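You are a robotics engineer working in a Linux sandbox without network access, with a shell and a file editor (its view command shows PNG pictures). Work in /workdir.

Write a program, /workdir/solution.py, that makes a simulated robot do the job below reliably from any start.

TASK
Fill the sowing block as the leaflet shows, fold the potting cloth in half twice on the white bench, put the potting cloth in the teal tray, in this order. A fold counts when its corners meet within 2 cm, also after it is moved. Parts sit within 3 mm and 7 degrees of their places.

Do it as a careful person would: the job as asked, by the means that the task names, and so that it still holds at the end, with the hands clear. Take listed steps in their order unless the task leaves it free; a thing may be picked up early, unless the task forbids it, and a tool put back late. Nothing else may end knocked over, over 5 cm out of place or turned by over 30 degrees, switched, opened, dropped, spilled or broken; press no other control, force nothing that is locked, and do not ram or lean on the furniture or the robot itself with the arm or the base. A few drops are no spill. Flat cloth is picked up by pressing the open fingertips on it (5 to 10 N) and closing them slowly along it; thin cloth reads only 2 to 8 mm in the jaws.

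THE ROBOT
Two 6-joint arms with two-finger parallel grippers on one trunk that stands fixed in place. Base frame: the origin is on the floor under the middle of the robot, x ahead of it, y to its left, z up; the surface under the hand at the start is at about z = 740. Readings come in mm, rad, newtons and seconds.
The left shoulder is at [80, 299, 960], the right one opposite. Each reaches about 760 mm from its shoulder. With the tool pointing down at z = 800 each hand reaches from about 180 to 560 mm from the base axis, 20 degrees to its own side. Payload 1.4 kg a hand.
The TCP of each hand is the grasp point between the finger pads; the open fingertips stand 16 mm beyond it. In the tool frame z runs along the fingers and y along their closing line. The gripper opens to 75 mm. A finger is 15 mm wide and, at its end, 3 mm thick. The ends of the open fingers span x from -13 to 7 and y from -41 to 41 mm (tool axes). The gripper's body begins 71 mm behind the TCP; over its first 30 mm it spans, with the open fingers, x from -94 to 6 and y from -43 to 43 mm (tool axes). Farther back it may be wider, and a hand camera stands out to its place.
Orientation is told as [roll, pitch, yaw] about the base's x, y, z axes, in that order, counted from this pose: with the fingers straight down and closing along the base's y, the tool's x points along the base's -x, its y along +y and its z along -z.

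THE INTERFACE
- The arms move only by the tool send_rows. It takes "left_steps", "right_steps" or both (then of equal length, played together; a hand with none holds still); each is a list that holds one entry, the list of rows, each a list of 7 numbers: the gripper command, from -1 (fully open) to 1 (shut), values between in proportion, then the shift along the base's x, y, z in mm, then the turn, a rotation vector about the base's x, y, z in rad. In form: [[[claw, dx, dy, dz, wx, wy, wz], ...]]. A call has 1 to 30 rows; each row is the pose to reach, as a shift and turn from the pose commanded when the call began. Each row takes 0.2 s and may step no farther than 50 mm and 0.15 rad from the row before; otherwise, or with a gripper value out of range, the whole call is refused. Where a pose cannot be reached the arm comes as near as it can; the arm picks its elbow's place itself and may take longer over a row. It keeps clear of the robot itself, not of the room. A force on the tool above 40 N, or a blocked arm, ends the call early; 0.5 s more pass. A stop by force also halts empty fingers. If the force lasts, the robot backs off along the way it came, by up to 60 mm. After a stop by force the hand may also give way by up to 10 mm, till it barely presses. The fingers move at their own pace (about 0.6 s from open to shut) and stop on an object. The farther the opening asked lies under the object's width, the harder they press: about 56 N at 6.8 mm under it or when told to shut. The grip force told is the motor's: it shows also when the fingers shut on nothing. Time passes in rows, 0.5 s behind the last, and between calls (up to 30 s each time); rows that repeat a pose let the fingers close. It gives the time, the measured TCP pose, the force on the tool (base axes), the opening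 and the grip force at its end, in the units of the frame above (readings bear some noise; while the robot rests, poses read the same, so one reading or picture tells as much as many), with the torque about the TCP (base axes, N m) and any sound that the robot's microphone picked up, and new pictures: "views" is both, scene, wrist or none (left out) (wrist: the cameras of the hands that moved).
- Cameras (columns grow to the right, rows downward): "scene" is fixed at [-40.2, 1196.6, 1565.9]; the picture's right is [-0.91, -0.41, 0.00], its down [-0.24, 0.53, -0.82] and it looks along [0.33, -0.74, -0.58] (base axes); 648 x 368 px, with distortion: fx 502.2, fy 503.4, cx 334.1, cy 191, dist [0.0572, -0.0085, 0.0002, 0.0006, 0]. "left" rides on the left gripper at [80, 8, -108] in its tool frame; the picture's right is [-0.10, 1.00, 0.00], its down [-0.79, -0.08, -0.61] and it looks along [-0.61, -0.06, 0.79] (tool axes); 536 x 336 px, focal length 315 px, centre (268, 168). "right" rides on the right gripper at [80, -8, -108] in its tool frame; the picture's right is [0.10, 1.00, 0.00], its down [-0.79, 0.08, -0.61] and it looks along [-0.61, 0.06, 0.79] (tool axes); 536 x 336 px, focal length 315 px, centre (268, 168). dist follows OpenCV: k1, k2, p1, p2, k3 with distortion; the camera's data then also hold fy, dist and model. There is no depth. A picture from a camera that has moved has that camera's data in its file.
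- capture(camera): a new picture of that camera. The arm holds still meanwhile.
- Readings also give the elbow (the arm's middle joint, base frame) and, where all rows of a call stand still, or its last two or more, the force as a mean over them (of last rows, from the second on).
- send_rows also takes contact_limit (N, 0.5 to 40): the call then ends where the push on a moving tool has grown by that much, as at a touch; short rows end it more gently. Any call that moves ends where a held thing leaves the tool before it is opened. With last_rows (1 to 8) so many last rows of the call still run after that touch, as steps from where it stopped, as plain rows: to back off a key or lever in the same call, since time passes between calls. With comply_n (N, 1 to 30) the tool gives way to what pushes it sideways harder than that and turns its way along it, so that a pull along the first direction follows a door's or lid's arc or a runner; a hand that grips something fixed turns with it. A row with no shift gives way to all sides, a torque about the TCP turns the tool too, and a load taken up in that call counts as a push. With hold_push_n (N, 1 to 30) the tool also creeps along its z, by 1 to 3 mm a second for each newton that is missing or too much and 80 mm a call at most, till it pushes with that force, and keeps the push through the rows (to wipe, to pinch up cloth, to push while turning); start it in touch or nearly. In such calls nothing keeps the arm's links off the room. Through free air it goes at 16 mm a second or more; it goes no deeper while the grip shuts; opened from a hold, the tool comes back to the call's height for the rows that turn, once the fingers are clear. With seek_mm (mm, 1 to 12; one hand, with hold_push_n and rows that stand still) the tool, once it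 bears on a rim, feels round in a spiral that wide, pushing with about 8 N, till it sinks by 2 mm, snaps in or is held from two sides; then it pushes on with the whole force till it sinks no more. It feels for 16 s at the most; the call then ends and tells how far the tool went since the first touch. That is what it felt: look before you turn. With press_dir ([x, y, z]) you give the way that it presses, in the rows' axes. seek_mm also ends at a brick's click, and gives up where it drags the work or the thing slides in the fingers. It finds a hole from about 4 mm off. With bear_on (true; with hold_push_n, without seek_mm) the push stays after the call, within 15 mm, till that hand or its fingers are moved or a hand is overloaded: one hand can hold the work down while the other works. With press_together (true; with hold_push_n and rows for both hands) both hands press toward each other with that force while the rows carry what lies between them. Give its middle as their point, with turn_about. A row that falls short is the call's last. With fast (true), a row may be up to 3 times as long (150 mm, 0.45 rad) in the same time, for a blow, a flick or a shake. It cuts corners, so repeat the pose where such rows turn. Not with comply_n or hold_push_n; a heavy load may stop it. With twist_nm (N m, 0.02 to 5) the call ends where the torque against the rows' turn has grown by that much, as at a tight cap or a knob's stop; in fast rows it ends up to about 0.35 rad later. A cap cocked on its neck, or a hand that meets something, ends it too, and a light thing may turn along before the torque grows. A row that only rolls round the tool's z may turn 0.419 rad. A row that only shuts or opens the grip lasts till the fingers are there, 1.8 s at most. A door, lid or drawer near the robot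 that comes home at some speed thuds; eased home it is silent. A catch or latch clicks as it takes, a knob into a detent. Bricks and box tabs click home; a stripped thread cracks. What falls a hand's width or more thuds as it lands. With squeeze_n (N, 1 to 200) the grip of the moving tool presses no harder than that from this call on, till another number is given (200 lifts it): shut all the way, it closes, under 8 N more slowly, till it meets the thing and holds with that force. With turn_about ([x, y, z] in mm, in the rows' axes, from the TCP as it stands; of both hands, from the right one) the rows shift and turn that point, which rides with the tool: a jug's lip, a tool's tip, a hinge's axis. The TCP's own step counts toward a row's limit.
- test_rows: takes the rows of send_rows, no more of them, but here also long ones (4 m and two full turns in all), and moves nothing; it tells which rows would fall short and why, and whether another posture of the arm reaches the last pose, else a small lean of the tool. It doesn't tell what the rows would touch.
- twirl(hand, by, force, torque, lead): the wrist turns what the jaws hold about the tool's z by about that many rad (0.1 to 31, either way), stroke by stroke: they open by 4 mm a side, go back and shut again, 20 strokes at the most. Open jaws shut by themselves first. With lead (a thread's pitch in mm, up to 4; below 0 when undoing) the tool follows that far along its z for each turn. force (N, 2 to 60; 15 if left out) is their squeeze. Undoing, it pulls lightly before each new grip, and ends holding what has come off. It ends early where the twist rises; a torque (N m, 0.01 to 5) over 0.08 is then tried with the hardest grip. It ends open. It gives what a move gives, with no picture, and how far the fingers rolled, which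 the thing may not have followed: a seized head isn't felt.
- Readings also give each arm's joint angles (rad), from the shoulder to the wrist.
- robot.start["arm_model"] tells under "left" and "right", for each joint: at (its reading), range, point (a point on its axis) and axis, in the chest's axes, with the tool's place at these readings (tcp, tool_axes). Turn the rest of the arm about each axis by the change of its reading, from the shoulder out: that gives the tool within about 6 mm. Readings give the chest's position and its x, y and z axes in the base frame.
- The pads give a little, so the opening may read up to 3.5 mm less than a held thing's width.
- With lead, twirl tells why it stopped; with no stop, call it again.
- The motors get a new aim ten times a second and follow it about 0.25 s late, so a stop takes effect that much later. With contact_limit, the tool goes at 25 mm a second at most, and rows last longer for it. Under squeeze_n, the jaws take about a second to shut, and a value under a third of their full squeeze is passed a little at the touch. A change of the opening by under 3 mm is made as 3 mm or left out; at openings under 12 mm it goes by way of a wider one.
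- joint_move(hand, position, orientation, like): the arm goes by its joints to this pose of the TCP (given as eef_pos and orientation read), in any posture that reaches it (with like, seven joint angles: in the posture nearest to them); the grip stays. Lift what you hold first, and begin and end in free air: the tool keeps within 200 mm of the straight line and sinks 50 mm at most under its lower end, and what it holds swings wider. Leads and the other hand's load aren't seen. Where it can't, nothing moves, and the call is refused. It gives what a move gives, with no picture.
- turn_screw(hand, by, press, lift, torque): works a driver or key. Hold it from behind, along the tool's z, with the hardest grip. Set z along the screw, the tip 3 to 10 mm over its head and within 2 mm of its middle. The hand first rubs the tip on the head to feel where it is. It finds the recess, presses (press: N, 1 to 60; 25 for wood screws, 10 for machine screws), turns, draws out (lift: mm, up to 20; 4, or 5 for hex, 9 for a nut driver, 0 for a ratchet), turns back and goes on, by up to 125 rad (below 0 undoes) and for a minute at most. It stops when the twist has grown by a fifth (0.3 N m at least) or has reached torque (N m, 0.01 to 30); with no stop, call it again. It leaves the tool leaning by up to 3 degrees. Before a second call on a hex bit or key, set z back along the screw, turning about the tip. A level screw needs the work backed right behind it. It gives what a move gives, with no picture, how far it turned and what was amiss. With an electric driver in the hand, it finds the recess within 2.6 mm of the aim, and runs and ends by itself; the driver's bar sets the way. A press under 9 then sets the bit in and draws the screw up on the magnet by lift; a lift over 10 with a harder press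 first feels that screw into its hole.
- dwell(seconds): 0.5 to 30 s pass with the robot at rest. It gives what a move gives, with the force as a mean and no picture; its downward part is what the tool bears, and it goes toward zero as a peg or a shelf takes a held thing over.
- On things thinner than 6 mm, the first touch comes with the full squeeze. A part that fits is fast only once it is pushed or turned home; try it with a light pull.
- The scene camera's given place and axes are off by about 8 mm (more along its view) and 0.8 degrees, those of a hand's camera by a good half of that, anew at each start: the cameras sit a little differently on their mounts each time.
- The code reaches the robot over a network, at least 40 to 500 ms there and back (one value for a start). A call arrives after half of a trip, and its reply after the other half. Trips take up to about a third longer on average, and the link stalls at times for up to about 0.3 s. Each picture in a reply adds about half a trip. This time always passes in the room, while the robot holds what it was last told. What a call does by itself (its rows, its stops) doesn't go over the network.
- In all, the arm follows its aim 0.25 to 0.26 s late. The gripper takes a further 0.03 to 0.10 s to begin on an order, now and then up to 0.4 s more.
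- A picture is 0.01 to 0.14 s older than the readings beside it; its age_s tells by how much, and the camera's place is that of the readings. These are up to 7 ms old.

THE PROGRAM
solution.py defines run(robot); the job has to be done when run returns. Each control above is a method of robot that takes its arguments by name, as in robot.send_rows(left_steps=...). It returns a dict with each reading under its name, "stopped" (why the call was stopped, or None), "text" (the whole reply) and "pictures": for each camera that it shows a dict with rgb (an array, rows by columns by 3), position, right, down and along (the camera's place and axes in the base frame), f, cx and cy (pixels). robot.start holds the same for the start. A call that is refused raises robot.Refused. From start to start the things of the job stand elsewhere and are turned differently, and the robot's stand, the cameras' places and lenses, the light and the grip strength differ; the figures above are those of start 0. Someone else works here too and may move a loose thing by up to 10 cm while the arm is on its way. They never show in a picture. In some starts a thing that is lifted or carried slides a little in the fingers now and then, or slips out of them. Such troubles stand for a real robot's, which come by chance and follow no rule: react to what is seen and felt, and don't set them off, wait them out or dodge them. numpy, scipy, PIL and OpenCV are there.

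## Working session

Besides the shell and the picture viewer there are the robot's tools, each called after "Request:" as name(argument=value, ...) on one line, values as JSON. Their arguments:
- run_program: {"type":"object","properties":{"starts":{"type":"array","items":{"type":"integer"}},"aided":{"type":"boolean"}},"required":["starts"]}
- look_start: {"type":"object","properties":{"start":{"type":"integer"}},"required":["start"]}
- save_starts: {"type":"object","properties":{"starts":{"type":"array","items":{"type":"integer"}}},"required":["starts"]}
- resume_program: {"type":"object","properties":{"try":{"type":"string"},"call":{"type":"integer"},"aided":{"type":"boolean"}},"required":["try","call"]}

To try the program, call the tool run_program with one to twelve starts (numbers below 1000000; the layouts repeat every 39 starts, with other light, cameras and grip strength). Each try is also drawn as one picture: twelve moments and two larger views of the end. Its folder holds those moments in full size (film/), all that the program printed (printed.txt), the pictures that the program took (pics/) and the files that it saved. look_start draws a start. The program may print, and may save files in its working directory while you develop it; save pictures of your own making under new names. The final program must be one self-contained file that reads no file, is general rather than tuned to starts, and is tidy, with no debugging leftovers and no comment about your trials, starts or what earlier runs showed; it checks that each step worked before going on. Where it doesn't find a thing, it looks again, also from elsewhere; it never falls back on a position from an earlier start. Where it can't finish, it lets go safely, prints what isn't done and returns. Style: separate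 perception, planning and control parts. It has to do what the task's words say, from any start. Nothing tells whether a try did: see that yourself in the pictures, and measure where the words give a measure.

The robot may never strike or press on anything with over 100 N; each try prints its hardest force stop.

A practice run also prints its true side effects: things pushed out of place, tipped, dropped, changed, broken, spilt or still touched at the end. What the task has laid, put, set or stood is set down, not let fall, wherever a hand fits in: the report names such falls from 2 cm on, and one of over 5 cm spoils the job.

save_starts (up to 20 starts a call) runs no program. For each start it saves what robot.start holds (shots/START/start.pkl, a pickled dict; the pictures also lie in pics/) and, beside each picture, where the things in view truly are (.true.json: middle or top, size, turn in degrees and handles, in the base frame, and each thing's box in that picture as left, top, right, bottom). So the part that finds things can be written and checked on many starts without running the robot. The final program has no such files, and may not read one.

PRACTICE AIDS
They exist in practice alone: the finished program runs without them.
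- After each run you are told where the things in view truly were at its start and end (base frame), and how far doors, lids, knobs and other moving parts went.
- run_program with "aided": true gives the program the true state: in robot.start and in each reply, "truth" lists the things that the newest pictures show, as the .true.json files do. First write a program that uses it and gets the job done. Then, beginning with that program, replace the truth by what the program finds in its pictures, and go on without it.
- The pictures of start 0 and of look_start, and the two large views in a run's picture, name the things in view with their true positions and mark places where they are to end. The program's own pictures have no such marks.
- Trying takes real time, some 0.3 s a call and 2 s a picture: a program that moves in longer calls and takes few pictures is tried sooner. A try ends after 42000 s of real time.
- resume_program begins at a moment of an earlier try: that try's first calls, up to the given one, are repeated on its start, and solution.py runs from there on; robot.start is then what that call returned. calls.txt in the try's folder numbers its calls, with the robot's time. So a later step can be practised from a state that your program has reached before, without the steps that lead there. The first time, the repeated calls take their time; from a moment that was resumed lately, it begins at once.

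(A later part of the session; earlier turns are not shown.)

```bash
cd /workdir; ls; ls src dev; wc -l src/*; cat dev/build.sh; cat dev/x6.py
```

```text
__pycache__
dev
log.txt
pics
runs
shots
solution.py
src
start0
toy
view
dev:
_kin_part.py
armarm.pkl
build.sh
calib.pkl
cals.py
cb.py
ch.py
ci.py
cj.py
ck.py
clothlib.py
common.py
cw.py
cx.py
cy.py
cz.py
devhead.py
e1.py
e2.py
e3.py
e4.py
e5.py
e6.py
e7.py
errmodel.py
explib.py
explib2.py
fake.py
finger.pkl
fitblock.py
fitfinger.py
fitprof.py
kin.py
layouts.pkl
lg.sh
lib.py
log.txt
mkcal.py
off.py
pic.py
shots.py
show.py
sights.pkl
t1.py
t10.py
t11.py
t12.py
t13.py
t14.py
t15.py
t16.py
t17.py
t18.py
t19.py
t2.py
t20.py
t21.py
t22.py
t23.py
t24.py
t25.py
t26.py
t27.py
t28.py
t29.py
t3.py
t30.py
t31.py
t32.py
t33.py
t34.py
t35.py
t36.py
t37.py
t38.py
t4.py
t40.py
t41.py
t42.py
t43.py
t44.py
t45.py
t46.py
t47.py
t48.py
t49.py
t5.py
t50.py
t51.py
t52.py
t53.py
t54.py
t55.py
t56.py
t57.py
t58.py
t59.py
t6.py
t7.py
t8.py
t9.py
tags.py
tr.sh
tt.py
x1.py
x2.py
x3.py
x4.py
x5.py
x6.py
x7.py
x8.py

src:
00_head.py
10_things.py
12_parts.py
20_see.py
25_seeparts.py
28_seecloth.py
40_plan.py
44_grasps.py
46_folds.py
60_control.py
64_press.py
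70_survey.py
74_fill.py
76_watch.py
78_fold.py
   152 src/00_head.py
   145 src/10_things.py
    90 src/12_parts.py
   318 src/20_see.py
   111 src/25_seeparts.py
    94 src/28_seecloth.py
   135 src/40_plan.py
   161 src/44_grasps.py
   271 src/46_folds.py
   162 src/60_control.py
    38 src/64_press.py
   197 src/70_survey.py
   172 src/74_fill.py
    74 src/76_watch.py
   135 src/78_fold.py
  2255 total
#!/bin/bash
# build.sh [experiment.py] : dev build with recorder;  build.sh final : tidy build
cd /workdir
if [ "$1" = final ]; then cat src/*.py | grep -v '# DEV$' > solution.py; else
cat src/*.py dev/devhead.py > dev/lib.py
if [ -n "$1" ]; then (cd dev; cat lib.py cals.py "$@") > solution.py; else cat dev/lib.py dev/devrun.py > solution.py; fi; fi
python3 -m py_compile solution.py
D=dict; G=(447,-35,8); CA=D(); CB=D(out=-5,GT=44,meet=20,along=14,slack=20,FT=10); CC=D(GT=50,out=8,meet=0,slack=42,along=14,FT=8)
V={16:D(goal=G,**CA),55:D(goal=G,g0=62,depth=43,bite=21,z=20,**CB),94:D(goal=G,g0=54,depth=39,bite=18,z=18,**CC),133:D(goal=G,F=16,**CB),172:D(goal=G,bt=28,up=15,**CC),
   211:D(goal=G,g1=20,up=0,bt=30,z=0,low=0,bite=16,G=42,**CA),250:D(goal=G,g0=66,depth=44,bite=22,z=22,pt=38,**CC),12:D(goal=(480,-20,3),g0=66,depth=44,bite=22,z=22,**CB)}
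```

```bash
cd /workdir; cat dev/ck.py; cat dev/cw.py
```

```text
def first_fold(site, rigs, cloth, shifts=(-3, -3), reach=(126, -134), leans=(20, 20)):
    spots = apply(cloth.frame, [[shifts[0], reach[0], 0], [shifts[1], reach[1], 0]])
    fold = Fold(site, rigs, spots, np.array([-1, -1]), (48, 48), cloth.frame[:3, 0], Cloth.OPEN.half)
    liked = np.r_[max(site.edge + 30, 320), -60, np.array([0, 12, 12, 12, 12, 0, 0, 0, 0, *leans]) * DEG]
    return fold, fold.plan(liked, np.r_[20, 70, np.array([6, 6, 6, 8, 8, 10, 10, 10, 10, 8, 8]) * DEG], 3 * DEG)

def face_tool(tips, angles, facing, gap=0.0):
    """angles: heading of the closing line, lean toward it, tilt; tips: the first finger's."""
    leaning = about(2, angles[..., 0]) @ about(1, -angles[..., 1]); last = about(1, np.pi - angles[..., 2]) if facing else about(1, np.pi) @ about(2, angles[..., 2])
    return Hand.on_tips(tips + leaning[..., 0] * np.asarray(gap)[..., None] / 2, leaning @ about(2, (facing or 1) * np.pi / 2) @ last)

def hands_apart(a, ga, b, gb):
    A, B = Hand.balls(ga)[:-1], Hand.balls(gb)[:-1]
    return room_between((apply(a, A[:, :3]), A[:, 3]), (apply(b, B[:, :3]), B[:, 3]))

class Flip:
    FACINGS = (-1, 1)
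    def __init__(s, site, rigs, strip, corner, tube, v):
        s.site, s.rigs, s.v, s.ends = site, rigs, v, None
        s.yaw = heading(strip.frame[:3, 1]); s.K = frame_at(corner, s.yaw); s.T = frame_at(tube, s.yaw); s.width = np.linalg.norm((corner - tube)[:2])
        s.D = s.K @ pose_of([v['v'], 0, 0], about(2, np.pi / 2)); s.FACINGS = (v['lf'], 0)
    def beak(s, values):
        """above, near, on the cloth, presenting"""
        v = s.v; P = s.D @ pose_of([v['depth'], 0, 0]); tilt = values[..., 18:19] * ([1, 1, 1, 0] if v['up'] else [1, 1, 1, 1]) + values[..., 20:21] * ([0, 0, 0, 1] if v['up'] else [0] * 4)
        return Hand.on_tips(P[:3, 3] + np.outer([110, 45, 0, v['up']], UP), P[:3, :3] @ about(2, np.pi) @ about(1, np.pi - tilt))
    def angles(s, values, hand, weights):
        return np.asarray(weights) @ values[..., 9 * hand:9 * hand + 9].reshape(values.shape[:-1] + (3, 3)) + [s.yaw, 0, 0]
    def take(s, values, point=None):
        v = s.v; G = v['G']; D = pose_of(apply(s.D, [v['bite'], 0, v['z']]) if point is None else point, s.D[:3, :3])
        k = -22 - v['bite'] * (.7 if v['up'] else .3); st = np.array([[k, 100 - v['z'], G], [k, max(25 - v['z'], 8), G], [k, -v['low'], G], [0, -v['low'], G], [0, 0, 0]], float)
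        return face_tool(apply(D, st[:, :2] @ [[1, 0, 0], [0, 0, 1]]), s.angles(values, 1, [[1, 0, 0]] * len(st)), 0, st[:, 2])
    def clamp(s, values):
        G = s.v['GT']; a = s.angles(values, 0, [[1, 0, 0]] * 4); way = about(2, a[..., 0])[..., 0]
        st = np.array([[-s.v['out'], 110, G], [-s.v['out'], 40, G], [-s.v['out'], 0, G], [s.v['meet'], 0, 0]], float)
        return face_tool(apply(s.T, [s.v['along'], 0, 0]) + way * st[:, :1] + st[:, 1:2] * UP, a, s.v['lf'], st[:, 2])
    def carry(s, values, shares, ends=None):
        """shares: 0 start, 1 hang, 2 end"""
        v = s.v; shares = np.asarray(shares, float); w = np.stack([np.interp(shares, [0, 1, 2], e) for e in np.eye(3)], -1); out = []
        H = v['H']; x = values[..., 19:20]; ahead = s.K[:3, 0]
        starts = [apply(s.T, [v['along'], -v['meet'], 0]), apply(s.D, [v['held'], 0, 0])]
        for hand in (0, 1):
            a = starts[hand] + 0 * x; b = a + ahead * x + H * UP
            c = a + ahead * (x + 200) + 8 * UP if ends is None else ends[hand] + 0 * x
            out.append(face_tool(w @ np.stack([a + hand * (10 * UP + v['slack'] * s.K[:3, 1]), b, c], -2), s.angles(values, hand, w), s.FACINGS[hand]))
        return out
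    def strains(s, values):
        v = s.v; L, R = s.rigs; carry = s.carry(values, np.linspace(0, 2, 7), s.ends); take, beak, clamp = s.take(values), s.beak(values), s.clamp(values)
        sb, jb = s.site.strains(L, beak, 75); st, jt = s.site.strains(R, take, v['G']); sc, jc = s.site.strains(L, clamp, v['GT'])
        (sl, jl), (sr, jr) = [s.site.strains(rig, np.concatenate([c, c[:, -1:] @ pose_of([0, 0, -35]), shifted(c[:, -1:] @ pose_of([0, 0, -35]), [0, 0, 70])], 1), 20) for rig, c in zip(s.rigs, carry)]
        room = lambda a, b: room_between(arm_balls(L.kinematics, a), arm_balls(R.kinematics, b))
        s.parts = dict(beak=sb, take=st, clamp=sc, left=sl, right=sr, r1=(-25 - room(jb[:, 3:], jt)) / 4, r2=(10 - room(jc, jr[:, :1])) / 4, r3=(10 - room(jl, jr)) / 4,
                       hands=(5 - hands_apart(beak[:, 3:], max(v['g1'], 4), take[:, 3:4], v['G'])) / 1.5)
        return np.concatenate([np.maximum(p, 0).reshape(len(values), -1) for p in s.parts.values()], 1)
    def plan(s):
        v = s.v; liked = np.r_[np.array([*v['La'], *v['Lh'], *v['Le'], 90, v['lean'], 0, 90, 60, 90, 90, 48, 175, v['bt']]) * DEG, 0, v['pt'] * DEG]
        leeway = np.r_[np.array([10, 2, 12, 30, 30, 30, 30, 30, 30, 6, 4, 6, 15, 15, 25, 10, 8, 15, 8]) * DEG, 30, 5 * DEG]
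        if s.ends is not None:
            free = np.isin(np.arange(21), (6, 7, 8, 15, 16, 17)); liked = np.where(free, liked, s.values); leeway = np.where(free, leeway, leeway / 300)
        s.values, strain = best_values(lambda x: (s.strains(x), (x - liked) / leeway), [liked], leeway); return strain
    def tell(s):
        s.strains(s.values[None]); return ints(s.values / np.r_[[DEG] * 19, 1, DEG]) + ' ' + ' '.join('%s%s=%.1f' % (k, [int(i) for i in np.unravel_index(p.argmax(), p.shape)[1:]], p.max()) for k, p in s.parts.items() if p.max() > .7)

BASE = dict(v=42, depth=32, g0=70, g1=42, bt=38, pt=0, up=0, F=10, G=32, bite=13, z=0, low=0, held=15, lean=50, GT=44, out=-5, meet=20, along=13, slack=20, FT=10, H=150, lf=1, La=(-90, 0, 15), Lh=(-45, 20, -15), Le=(0, -10, -35), goal=(440, -50, -15))
def corners(F): return np.array(F.robot.T['potting cloth']['own_corners'])
def flip_for(F, v):
    c = F.cloth; P = apply(np.linalg.inv(c.frame), c.points)
    K = apply(c.frame, [P[0, 0] - 2, P[19, 1] + 2, 0]); T = apply(c.frame, [P[14, 0], P[15, 1], 0])
    flip = Flip(F.watch.site, F.rigs, c, K, T, v); return flip, flip.plan()
def classic(F, v):
    b = F.body; L, R = b.arms; goal = np.array([*v['goal'][:2], (v['goal'][2] - 90) * DEG])
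    for attempt in range(4):
        miss = place_of(F.cloth.frame) - goal
        if abs(wrap(miss[2])) < 10 * DEG and np.abs(miss[:2]).max() < 18: break
        F.slide(goal, [12, 12, 5 * DEG])
    flip, strain = flip_for(F, v); x = flip.values; say('RESULT plan %.1f' % strain, flip.tell())
    if strain > 3: return
    fmt = lambda P: ' '.join(ints(p).replace(' ', ',') for p in P); rel = lambda fr, idx: fmt(apply(np.linalg.inv(fr), corners(F)[idx]))
    C = corners(F); near = np.argsort(np.linalg.norm(C - flip.K[:3, 3], axis=1)); far = np.sort(near[2:]); near = np.sort(near[:2]); flat = rel(flip.D, near)
    beak, take = flip.beak(x), flip.take(x)
    F.workplace.park(R); b.travel(L, L.rig.joints_for(beak[0]), v['g0']); b.follow(L, beak[1:2], 20)
    press = Press(b, {L: beak[2]}, v['F']); n = int((v['g0'] - v['g1']) / 5)
    hold = lambda g: b.play({L: np.tile(press.joints[L] + L.bearing(press.joints[L], v['F']), (n, 1))}, {L: g}, rest=2, touching=True, squeeze_n=200)
    if v['up']: press.pinch(); press.ease(); b.follow(L, beak[3:], 6, rest=1, touching=True)
    else: hold(v['g1'])
    b.travel(R, R.rig.joints_for(take[0]), v['G']); b.follow(R, take[1:2], 20, rest=1); SHOT('beak'); say('RESULT flat', flat, 'beak', L.gap, rel(flip.D, near))
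    if v['up']:
        P = apply(np.linalg.inv(flip.D), corners(F)[near]); take = flip.take(x, apply(flip.D, [v['bite'], np.clip(P[:, 1].mean() / 2, -4, 4), np.clip(P[:, 2].min() - 2, v['low'], v['z'])]))
    lift = 0 if v['up'] else 5; b.follow(R, [shifted(take[2], lift * UP)], 10, rest=1); b.settle(R, shifted(take[2], lift * UP), Hand.TIP * UP, 1.5, 2); b.follow(R, take[2:4], 4, touching=True, rest=1); SHOT('under'); under = rel(flip.D, near)
    def close(arm, a, c):
        way = np.array([nudged(a, twist_between(a, c) * k) for k in np.linspace(0.125, 1, 8)]); b.play({arm: arm.rig.joints_for(way)}, {arm: 0.0}, rest=2, touching=True); b.grip(arm, 0.0)
    close(R, *take[3:]); held = lambda: fmt(apply(np.linalg.inv(R.pose), corners(F)[near]) - [0, 0, 16])
    SHOT('gripped'); say('RESULT under', under, 'grip', R.gap, held())
    if v['up']: b.grip(L, 25.)
    else: press.ease()
    b.follow(L, [L.goal @ pose_of([0, 0, -45]), shifted(L.goal @ pose_of([0, 0, -45]), 65 * UP)], 12)
    start = flip.carry(x, [0])[1]; b.follow(R, shifted(start, -v['slack'] * flip.K[:3, 1]), 6, touching=True, rest=1)
    clamp = flip.clamp(x); b.travel(L, L.rig.joints_for(clamp[0]), v['GT']); b.follow(L, clamp[1:2], 20, rest=1); SHOT('over')
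    press = Press(b, {L: clamp[2]}, v.get('FT', 5)); b.follow(R, start, 6, touching=True); way = np.array([nudged(clamp[2], twist_between(*clamp[2:]) * k) for k in np.linspace(0, 1, 8)])
    press.slide(L, way, 0.0); b.grip(L, 0.0); press.ease()
    go = lambda sh, ends=None, **k: b.follow_all(dict(zip(b.arms, flip.carry(x, sh, ends))), 20, **k)
    go([0.15], touching=True, rest=1); SHOT('pinched')
    go(np.linspace(0.3, 1, 6), rest=1); SHOT('hang'); say('RESULT hang', L.gap, R.gap, held(), 'far', rel(flip.K, far))
    def ends():
        E = frame_at(corners(F)[far].mean(0), flip.yaw); k = apply(np.linalg.inv(flip.K) @ flip.D, [v['held'], 0, 0]); return [apply(E, [-v['along'] - 5, flip.width - v['meet'] - 8, 20]), apply(E, [-k[0], k[1], 8])]
    e = flip.ends = ends(); strain = flip.plan(); x = flip.values; say('RESULT replan %.1f' % strain, flip.tell()[20:]); go(np.linspace(1.1, 1.7, 7), e, rest=1); SHOT('in'); mid = rel(flip.K, far)
    e = ends(); go(np.linspace(1.8, 2, 3), e, rest=1); SHOT('laid'); say('RESULT mid', mid, 'laid', L.gap, R.gap, rel(flip.K, near), 'far', rel(flip.K, far))
    b.grip(L, 20.0); b.follow(L, leaving(L.goal), 10); SHOT('left')
    b.grip(R, 12.0); b.follow(R, [shifted(R.goal, flip.K[:3, :3] @ [0, -28, 2])], 5); b.follow(R, [shifted(R.goal, 90 * UP)], 15)
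    E = frame_at(corners(F)[far].mean(0), flip.yaw)
    F.cloth = F.watch.find_cloth(Cloth.PACKET, E @ pose_of([-81, 85, 0])); SHOT('fold')
def vary(F, v):
    def run():
        F.cloth = F.watch.survey(); SHOT('start'); edge = F.watch.edge
        F.fold(first_fold, np.array([max(edge + 180, 460), -40, 0]), [15, 100, 8 * DEG], 12, Cloth.STRIP); classic(F, {**BASE, **v})
    F.run = run
FARM={16:(309.1,319.4),55:(306.4,332.4),94:(301.1,256.2),133:(279.7,277.1),172:(293.9,264.8),211:(303.7,253.7),250:(324.6,272.0)}
ints=lambda a:' '.join('%d'%round(v) if v==v else '-' for v in np.ravel(a))
def setup(robot):
    global SHOT
    robot,W=begin(robot); F=Folding(W); T=robot.T; F.robot=robot
    F.number=next((k for k,v in FARM.items() if np.abs(np.array(robot.start['left_eef_pos'][:2])-v).max()<1.5),W.number)
    W.places={p:pose_of([*T[p.name]['centre'][:2],BENCH]) for p in PARTS if p.name in T}; init=Site.__init__
    def site(s,*a):
        init(s,*a); s.boxes['leaflet']=(pose_of([45,60,0])@s.boxes['leaflet'][0],s.boxes['leaflet'][1]); s.boxes['block']=(s.boxes['block'][0],np.r_[Block.HALF,15]); s.boxes.update({p.name:(P,np.array([16,16,80])) for p,P in W.places.items() if P[1,3]<260})
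    Site.__init__=site
    def shot(tag):
        W.body.read(robot.dwell(seconds=.5)); robot.capture(camera='scene'); t=T['potting cloth']; C=np.array(t['own_corners']); n=_CLOCK[0]
        if tag in('pinched','hang','laid','gripped','in','beak','under','over'):
            for a in W.body.arms: robot.capture(camera=a.side)
        say('SHOT',tag,n,' '.join('%d,%d,%d'%tuple(c-[0,0,740]) for c in C),'top',int(t['top_z']-740),'g',W.left.gap,W.right.gap)
        if tag in('start','slid','fold','tray'):
            c=F.cloth; D=apply(np.linalg.inv(c.frame),C)[:,:2]; kind={Cloth.OPEN:'O',Cloth.STRIP:'S',Cloth.PACKET:'P'}[c.outline]
            d=lambda i,j:np.linalg.norm(C[i]-C[j]); sp=0 if kind=='O' else max(d(0,3),d(1,2)) if kind=='S' else max(d(i,j) for i in range(4) for j in range(4))
            say('RESULT',kind,tag,round(sp),'at',ints(place_of(c.frame)/[1,1,DEG]),'|',' '.join('%d,%d'%tuple(np.round(p)) for p in D)); say('OFFS',kind,' | '.join(map(ints,c.offsets.reshape(4,5))))
    SHOT=shot; return F
def run(robot):
    F=setup(robot); v=dict(V[F.number]); say('RESULT',v); vary(F,v)
    try: F.run()
    except Exception: say('RESULT FAILED',traceback.format_exc()[-300:]); SHOT('end')
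```

```bash
cd /workdir; cat src/00_head.py src/10_things.py
```

```text
"""Fill the sowing block, fold the potting cloth twice and put it in the teal tray.

Lengths are in mm and angles in rad. Poses are 4x4 matrices, in the base frame unless said otherwise.
The file runs from geometry and the models of the things through perception, planning and control to the job.
"""
import itertools
from dataclasses import dataclass

import cv2
import numpy as np
from scipy.optimize import least_squares
from scipy.spatial.transform import Rotation

DEG = np.pi / 180
UP = np.array([0.0, 0.0, 1.0])


class Failure(Exception):
    """A step that did not work."""


# ======================================================================================================
# Geometry
# ======================================================================================================

def rot(vector):
    return Rotation.from_rotvec(vector).as_matrix()


def rotvec(matrix):
    return Rotation.from_matrix(matrix).as_rotvec()


def unit(vectors):
    return vectors / np.maximum(np.linalg.norm(vectors, axis=-1, keepdims=True), 1e-9)


def wrap(angle):
    return (angle + np.pi) % (2 * np.pi) - np.pi


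def heading(vector):
    return np.arctan2(vector[..., 1], vector[..., 0])


def grid_of(*axes):
    """All combinations of the values on the axes, one to a row."""
    return np.stack(np.meshgrid(*axes, indexing="ij"), -1).reshape(-1, len(axes)).astype(float)


def about(axis, angles):
    """Turns about a coordinate axis, for one angle or an array of them."""
    i, j = (axis + 1) % 3, (axis + 2) % 3
    turns = np.zeros(np.shape(angles) + (3, 3))
    turns[..., axis, axis] = 1
    turns[..., i, i] = turns[..., j, j] = np.cos(angles)
    turns[..., j, i] = np.sin(angles)
    turns[..., i, j] = -np.sin(angles)
    return turns


def pose_of(position, axes=np.eye(3)):
    position = np.asarray(position, float)
    pose = np.zeros(np.broadcast_shapes(position.shape[:-1], axes.shape[:-2]) + (4, 4))
    pose[..., :3, :3], pose[..., :3, 3], pose[..., 3, 3] = axes, position, 1
    return pose


def apply(pose, points):
    """Points given in the pose's frame, in the outer frame; a stack of poses gives a stack of points."""
    points = np.asarray(points, float)
    origin = pose[..., :3, 3] if points.ndim == 1 else pose[..., None, :3, 3]
    return points @ np.swapaxes(pose[..., :3, :3], -1, -2) + origin


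def nudged(pose, twist):
    """The pose shifted by twist[:3] and turned about its own origin by twist[3:], in outer axes."""
    return pose_of(pose[..., :3, 3] + twist[..., :3], rot(twist[..., 3:]) @ pose[..., :3, :3])


def twist_between(start, end):
    turn = end[..., :3, :3] @ np.swapaxes(start[..., :3, :3], -1, -2)
    return np.concatenate([end[..., :3, 3] - start[..., :3, 3], rotvec(turn)], -1)


def shifted(pose, shift):
    return pose_of(pose[..., :3, 3] + shift, pose[..., :3, :3])


def tool_pose(position, yaw=0.0, tilt=0.0, lean=0.0):
    """Fingers down and closing across the yaw; tilt points them ahead, lean to the left."""
    return pose_of(position, about(2, yaw) @ about(0, lean) @ about(1, np.pi - np.asarray(tilt)))


def poses_between(start, end, step, turn=0.11):
    """Evenly spaced poses after start up to end."""
    twist = twist_between(start, end)
    size = np.linalg.norm(twist.reshape(-1, 2, 3), axis=2) / [step, turn]
    return np.array([nudged(start, twist * share) for share in np.linspace(0, 1, int(size.max()) + 2)[1:]])


class Kinematics:
    """An arm as heading, shoulder, elbow, wrist pitch, wrist swing and roll; works on stacks of poses."""

    LIMITS = np.array([[-2.4, 2.4], [-1.45, 1.95], [0.36, 2.7], [-1.2, 1.72], [-1.45, 1.45], [-1.93, 1.93]])

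    def __init__(self, start, side):
        model = start["arm_model"][side]
        points, axes = np.array(model["point"]), np.array(model["axis"])
        wrist = points[5] + axes[5] * ((points[6] - points[5]) @ axes[5])
        self.base = np.array(start["chest position"]) + [points[0, 0], points[0, 1], points[1, 2]]
        self.setback = np.linalg.norm((points[1] - points[0])[:2])
        self.links = np.linalg.norm([points[3] - points[1], points[4] - points[3], wrist - points[4]], axis=1)
        self.hand = np.array(model["tool_axes"]) @ (model["tcp"] - wrist)

    def chain(self, joints):
        """The places of shoulder, elbow, wrist pitch joint and wrist centre."""
        pitch = np.cumsum(joints[..., 1:4], -1)
        zero = np.zeros_like(pitch[..., :1])
        out = self.setback + np.cumsum(np.concatenate([zero, self.links * np.sin(pitch)], -1), -1)
        up = np.cumsum(np.concatenate([zero, self.links * np.cos(pitch)], -1), -1)
        return self.base + np.stack([out * np.cos(joints[..., :1]), out * np.sin(joints[..., :1]), up], -1)

    def forward(self, joints):
        axes = (about(2, joints[..., 0]) @ about(1, joints[..., 1:4].sum(-1))
                @ about(0, joints[..., 4]) @ about(2, joints[..., 5]))
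        return pose_of(self.chain(joints)[..., 3, :] + axes @ self.hand, axes)

    def inverse(self, pose):
        wrist = apply(pose, -self.hand) - self.base
        bearing = heading(wrist)
        axes = about(2, -bearing) @ pose[..., :3, :3]
        pitch = np.arctan2(axes[..., 0, 2], axes[..., 2, 2]) % (2 * np.pi)
        swing = -np.arcsin(np.clip(axes[..., 1, 2], -1, 1))
        roll = np.arctan2(axes[..., 1, 0], axes[..., 1, 1])
        upper, fore, last = self.links
        out = np.hypot(wrist[..., 0], wrist[..., 1]) - self.setback - last * np.sin(pitch)
        up = wrist[..., 2] - last * np.cos(pitch)
        elbow = np.arccos(np.clip((out**2 + up**2 - upper**2 - fore**2) / (2 * upper * fore), -1, 1))
        shoulder = np.arctan2(out, up) - np.arctan2(fore * np.sin(elbow), upper + fore * np.cos(elbow))
        return np.stack([bearing, shoulder, elbow, pitch - shoulder - elbow, swing, roll], -1)

    def levers(self, joints):
        """How hard the hand's weight turns each joint, in units of a 300 mm lever."""
        pose, chain = self.forward(joints), self.chain(joints)
        arms = apply(pose, [-44.0, 0.0, -130.0])[..., None, :] - chain
        plane = about(2, joints[..., 0])
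        swing_axis = (plane @ about(1, joints[..., 1:4].sum(-1)))[..., 0]
        axes = np.stack([plane[..., 1]] * 3 + [swing_axis], -2)
        levers = np.zeros(joints.shape)
        levers[..., 1:5] = (np.cross(arms, -UP) * axes).sum(-1) / 300
        return levers


# ======================================================================================================
# The things: hand, block and parts
# ======================================================================================================

BENCH = 740.0
TRUNK_MIDDLE, TRUNK_HALF = np.array([0.0, 0.0, 827.0]), np.array([160.0, 430.0, 33.0])


def line_points(start, end, step):
    """Points along a line, away from its ends, and its direction at each."""
    start, end = np.asarray(start, float), np.asarray(end, float)
    count = max(2, int(np.linalg.norm(end - start) / step))
    shares = np.arange(1, count + 1)[:, None] / (count + 1)
    return start + (end - start) * shares, np.tile(unit(end - start), (count, 1))


def box_distance(points, half):
    """Distance from points to a box around the origin; below zero inside."""
    beyond = np.abs(points) - half
    return np.linalg.norm(np.maximum(beyond, 0), axis=-1) + np.minimum(beyond.max(-1), 0)


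def joined(pieces):
    return tuple(np.concatenate(column) for column in zip(*pieces))


class Hand:
    """The gripper's shape in the tool frame."""

    OPEN = 75.0
    TIP = 16.0
    FINGER_OUTLINE = np.array([[6.4, 23, -50], [6, 7.2, -11.3], [5.9, 2.4, 16], [5, 0, 16], [-5.2, 0, 16],
                               [-17.2, 0, 2.9], [-40.7, 0, -33]])

    @classmethod
    def outline(cls, gap):
        corners = [(cls.FINGER_OUTLINE + [0, gap / 2, 0]) * [1, side, 1] for side in (1, -1)]
        return joined(line_points(a, b, 2.5) for finger in corners for a, b in zip(finger, finger[1:]))

    @classmethod
    def hulls(cls, gap):
        """Convex pieces that together cover what the hand's own camera sees of it."""
        tip = [[6, 0, 16], [6, 2.4, 16], [-5.2, 0, 16], [-17.2, 0, 2.9], [6, 7.2, -11.3], [6, 0, -11.3], [-27, 0, -12]]
        root = [[6, 7.2, -11.3], [6, 0, -11.3], [-27, 0, -12], [6.4, 23, -50], [6.4, 24, -70], [6, 0, -70], [-65, 0, -70]]
        plate = grid_of([8, -30], [-70, 70], [-63, -75])
        return [(np.array(piece) + [0, gap / 2, 0]) * [1, side, 1] for piece in (tip, root) for side in (1, -1)] + [plate]

    @classmethod
    def balls(cls, gap):
        """Rows of x, y, z and radius that fill the fingers, the body and the camera."""
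        rows = []
        for z in (14.5, 9, 2, -6, -15, -25, -36, -48, -58):
            back = np.interp(z, [-47, -33, -14, 4, 16], [-88, -58, -38, -19, -7])
            radius = np.interp(z, [-50, -11, 16], [23, 7.2, 2.6]) / 2
            for x in np.linspace(back + radius, 6 - radius, int((6 - back) / (4 + radius)) + 1):
                rows += [[x, side * (gap / 2 + radius), z, radius] for side in (1, -1)]
        rows += [[x, y, -77, 15] for x in (-82, -57, -32, -7) for y in (-42, -14, 14, 42)]
        rows += [[x, 0, -122, 9] for x in (0, 18, 36, 54, 72)]
        return np.array(rows + [[90, 0, -122, 24], [-44, 0, -115, 36], [-44, 0, -185, 70]])

    @classmethod
    def on_tips(cls, tips, axes):
        """Tool poses with the fingers' ends over the given points and their lowest corner at that height."""
        corners = apply(pose_of(np.zeros(3), axes), grid_of([-5.2, 5.9], [-4, 4], [0]))
        return pose_of(tips - axes[..., 2] * cls.TIP - corners[..., 2].min(-1)[..., None] * UP, axes)


class Block:
    """The sowing block. Its frame lies in the middle of its top, with y toward the colour marks."""

    HALF = np.array([128.0, 58.0])
    HEIGHT = 28.0
    TOP = BENCH + HEIGHT
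    CHAMFER = 1.2
    HOLE_DEPTH = 18.0
    HOLES = np.array([[x, y, 0.0] for y in (30, -30) for x in (-102, -51, 0, 51, 102)])
    BORES = np.array([24, 24, 24, 24, 24, 38, 32, 28, 31, 26]) / 2
    CORNERS = np.c_[HALF * [[-1, -1], [1, -1], [1, 1], [-1, 1]], np.zeros(4)]

    @classmethod
    def outline(cls, eye):
        """The edges seen from a point: points and directions."""
        pieces = []
        for a, b in zip(cls.CORNERS, np.roll(cls.CORNERS, -1, 0)):
            pieces.append(line_points(a, b, 4))
            if (eye - a) @ np.cross(b - a, UP) > 0:
                pieces.append(line_points(a - cls.HEIGHT * UP, b - cls.HEIGHT * UP, 4))
        for hole in cls.HOLES[:5]:
            mark = hole + [[-12, 16.5, 0.2], [12, 16.5, 0.2], [12, 25, 0.2], [-12, 25, 0.2]]
            pieces += [line_points(a, b, 3) for a, b in zip(mark, np.roll(mark, -1, 0))]
        turns = about(2, np.arange(32) * np.pi / 16)
        for hole, bore in zip(cls.HOLES, cls.BORES):
            inner = hole + turns[..., 0] * bore - cls.CHAMFER * UP
            covered = ((eye - inner) * turns[..., 0]).sum(1) > (eye - inner)[:, 2]
            pieces.append((np.where(covered[:, None], hole + turns[..., 0] * (bore + cls.CHAMFER), inner), turns[..., 1]))
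        return joined(pieces)

    @classmethod
    def hull(cls):
        return np.r_[cls.CORNERS, cls.CORNERS - cls.HEIGHT * UP]

    @classmethod
    def distance(cls, points):
        """Distance from points in the block's frame to its body."""
        return box_distance(points + cls.HEIGHT / 2 * UP, np.r_[cls.HALF, cls.HEIGHT / 2])


class Outline:
    """A level rectangle by half its size, with five stations on each side from +x round to -y; bulges move them outward."""

    def __init__(self, half, bulges=0.0):
        self.half = np.array(half, float)
        self.normals = np.repeat(about(2, np.arange(4) * np.pi / 2)[..., 0], 5, 0)
        along = np.cross(UP, self.normals) * np.tile([-0.9, -0.45, 0, 0.45, 0.9], 4)[:, None]
        self.points = (self.normals + along) * np.r_[half, 0] + self.normals * np.reshape(bulges, (-1, 1))


class Cloth:
    """The potting cloth with its wavy hem: open, folded once and folded twice. The last fold lies at -x of its frame."""

    TOP = BENCH + 1
    OPEN = Outline([171, 162], [[1, 0, 7, 2, 1], [-5, -12, -8, -7, 0], [1, -10, -6, -6, 2], [-1, -1, 8, 5, 5]])
    STRIP = Outline([84, 162])
    PACKET = Outline([81, 85])


class Tray:
    """The teal tray. Its frame lies on the bench under its middle."""

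    INNER = np.array([107.0, 117.0])
    OUTER = Outline(INNER + 4)
    FLOOR, RIM = BENCH + 4, BENCH + 25


def frame_at(position, yaw):
    """A level pose on the open cloth's top."""
    position = np.asarray(position, float)
    return pose_of(np.concatenate([position[..., :2], np.full(position.shape[:-1] + (1,), Cloth.TOP)], -1), about(2, yaw))


def place_of(frame):
    """The x, y and yaw of a level frame."""
    return np.r_[frame[:2, 3], heading(frame[:3, 0])]
```

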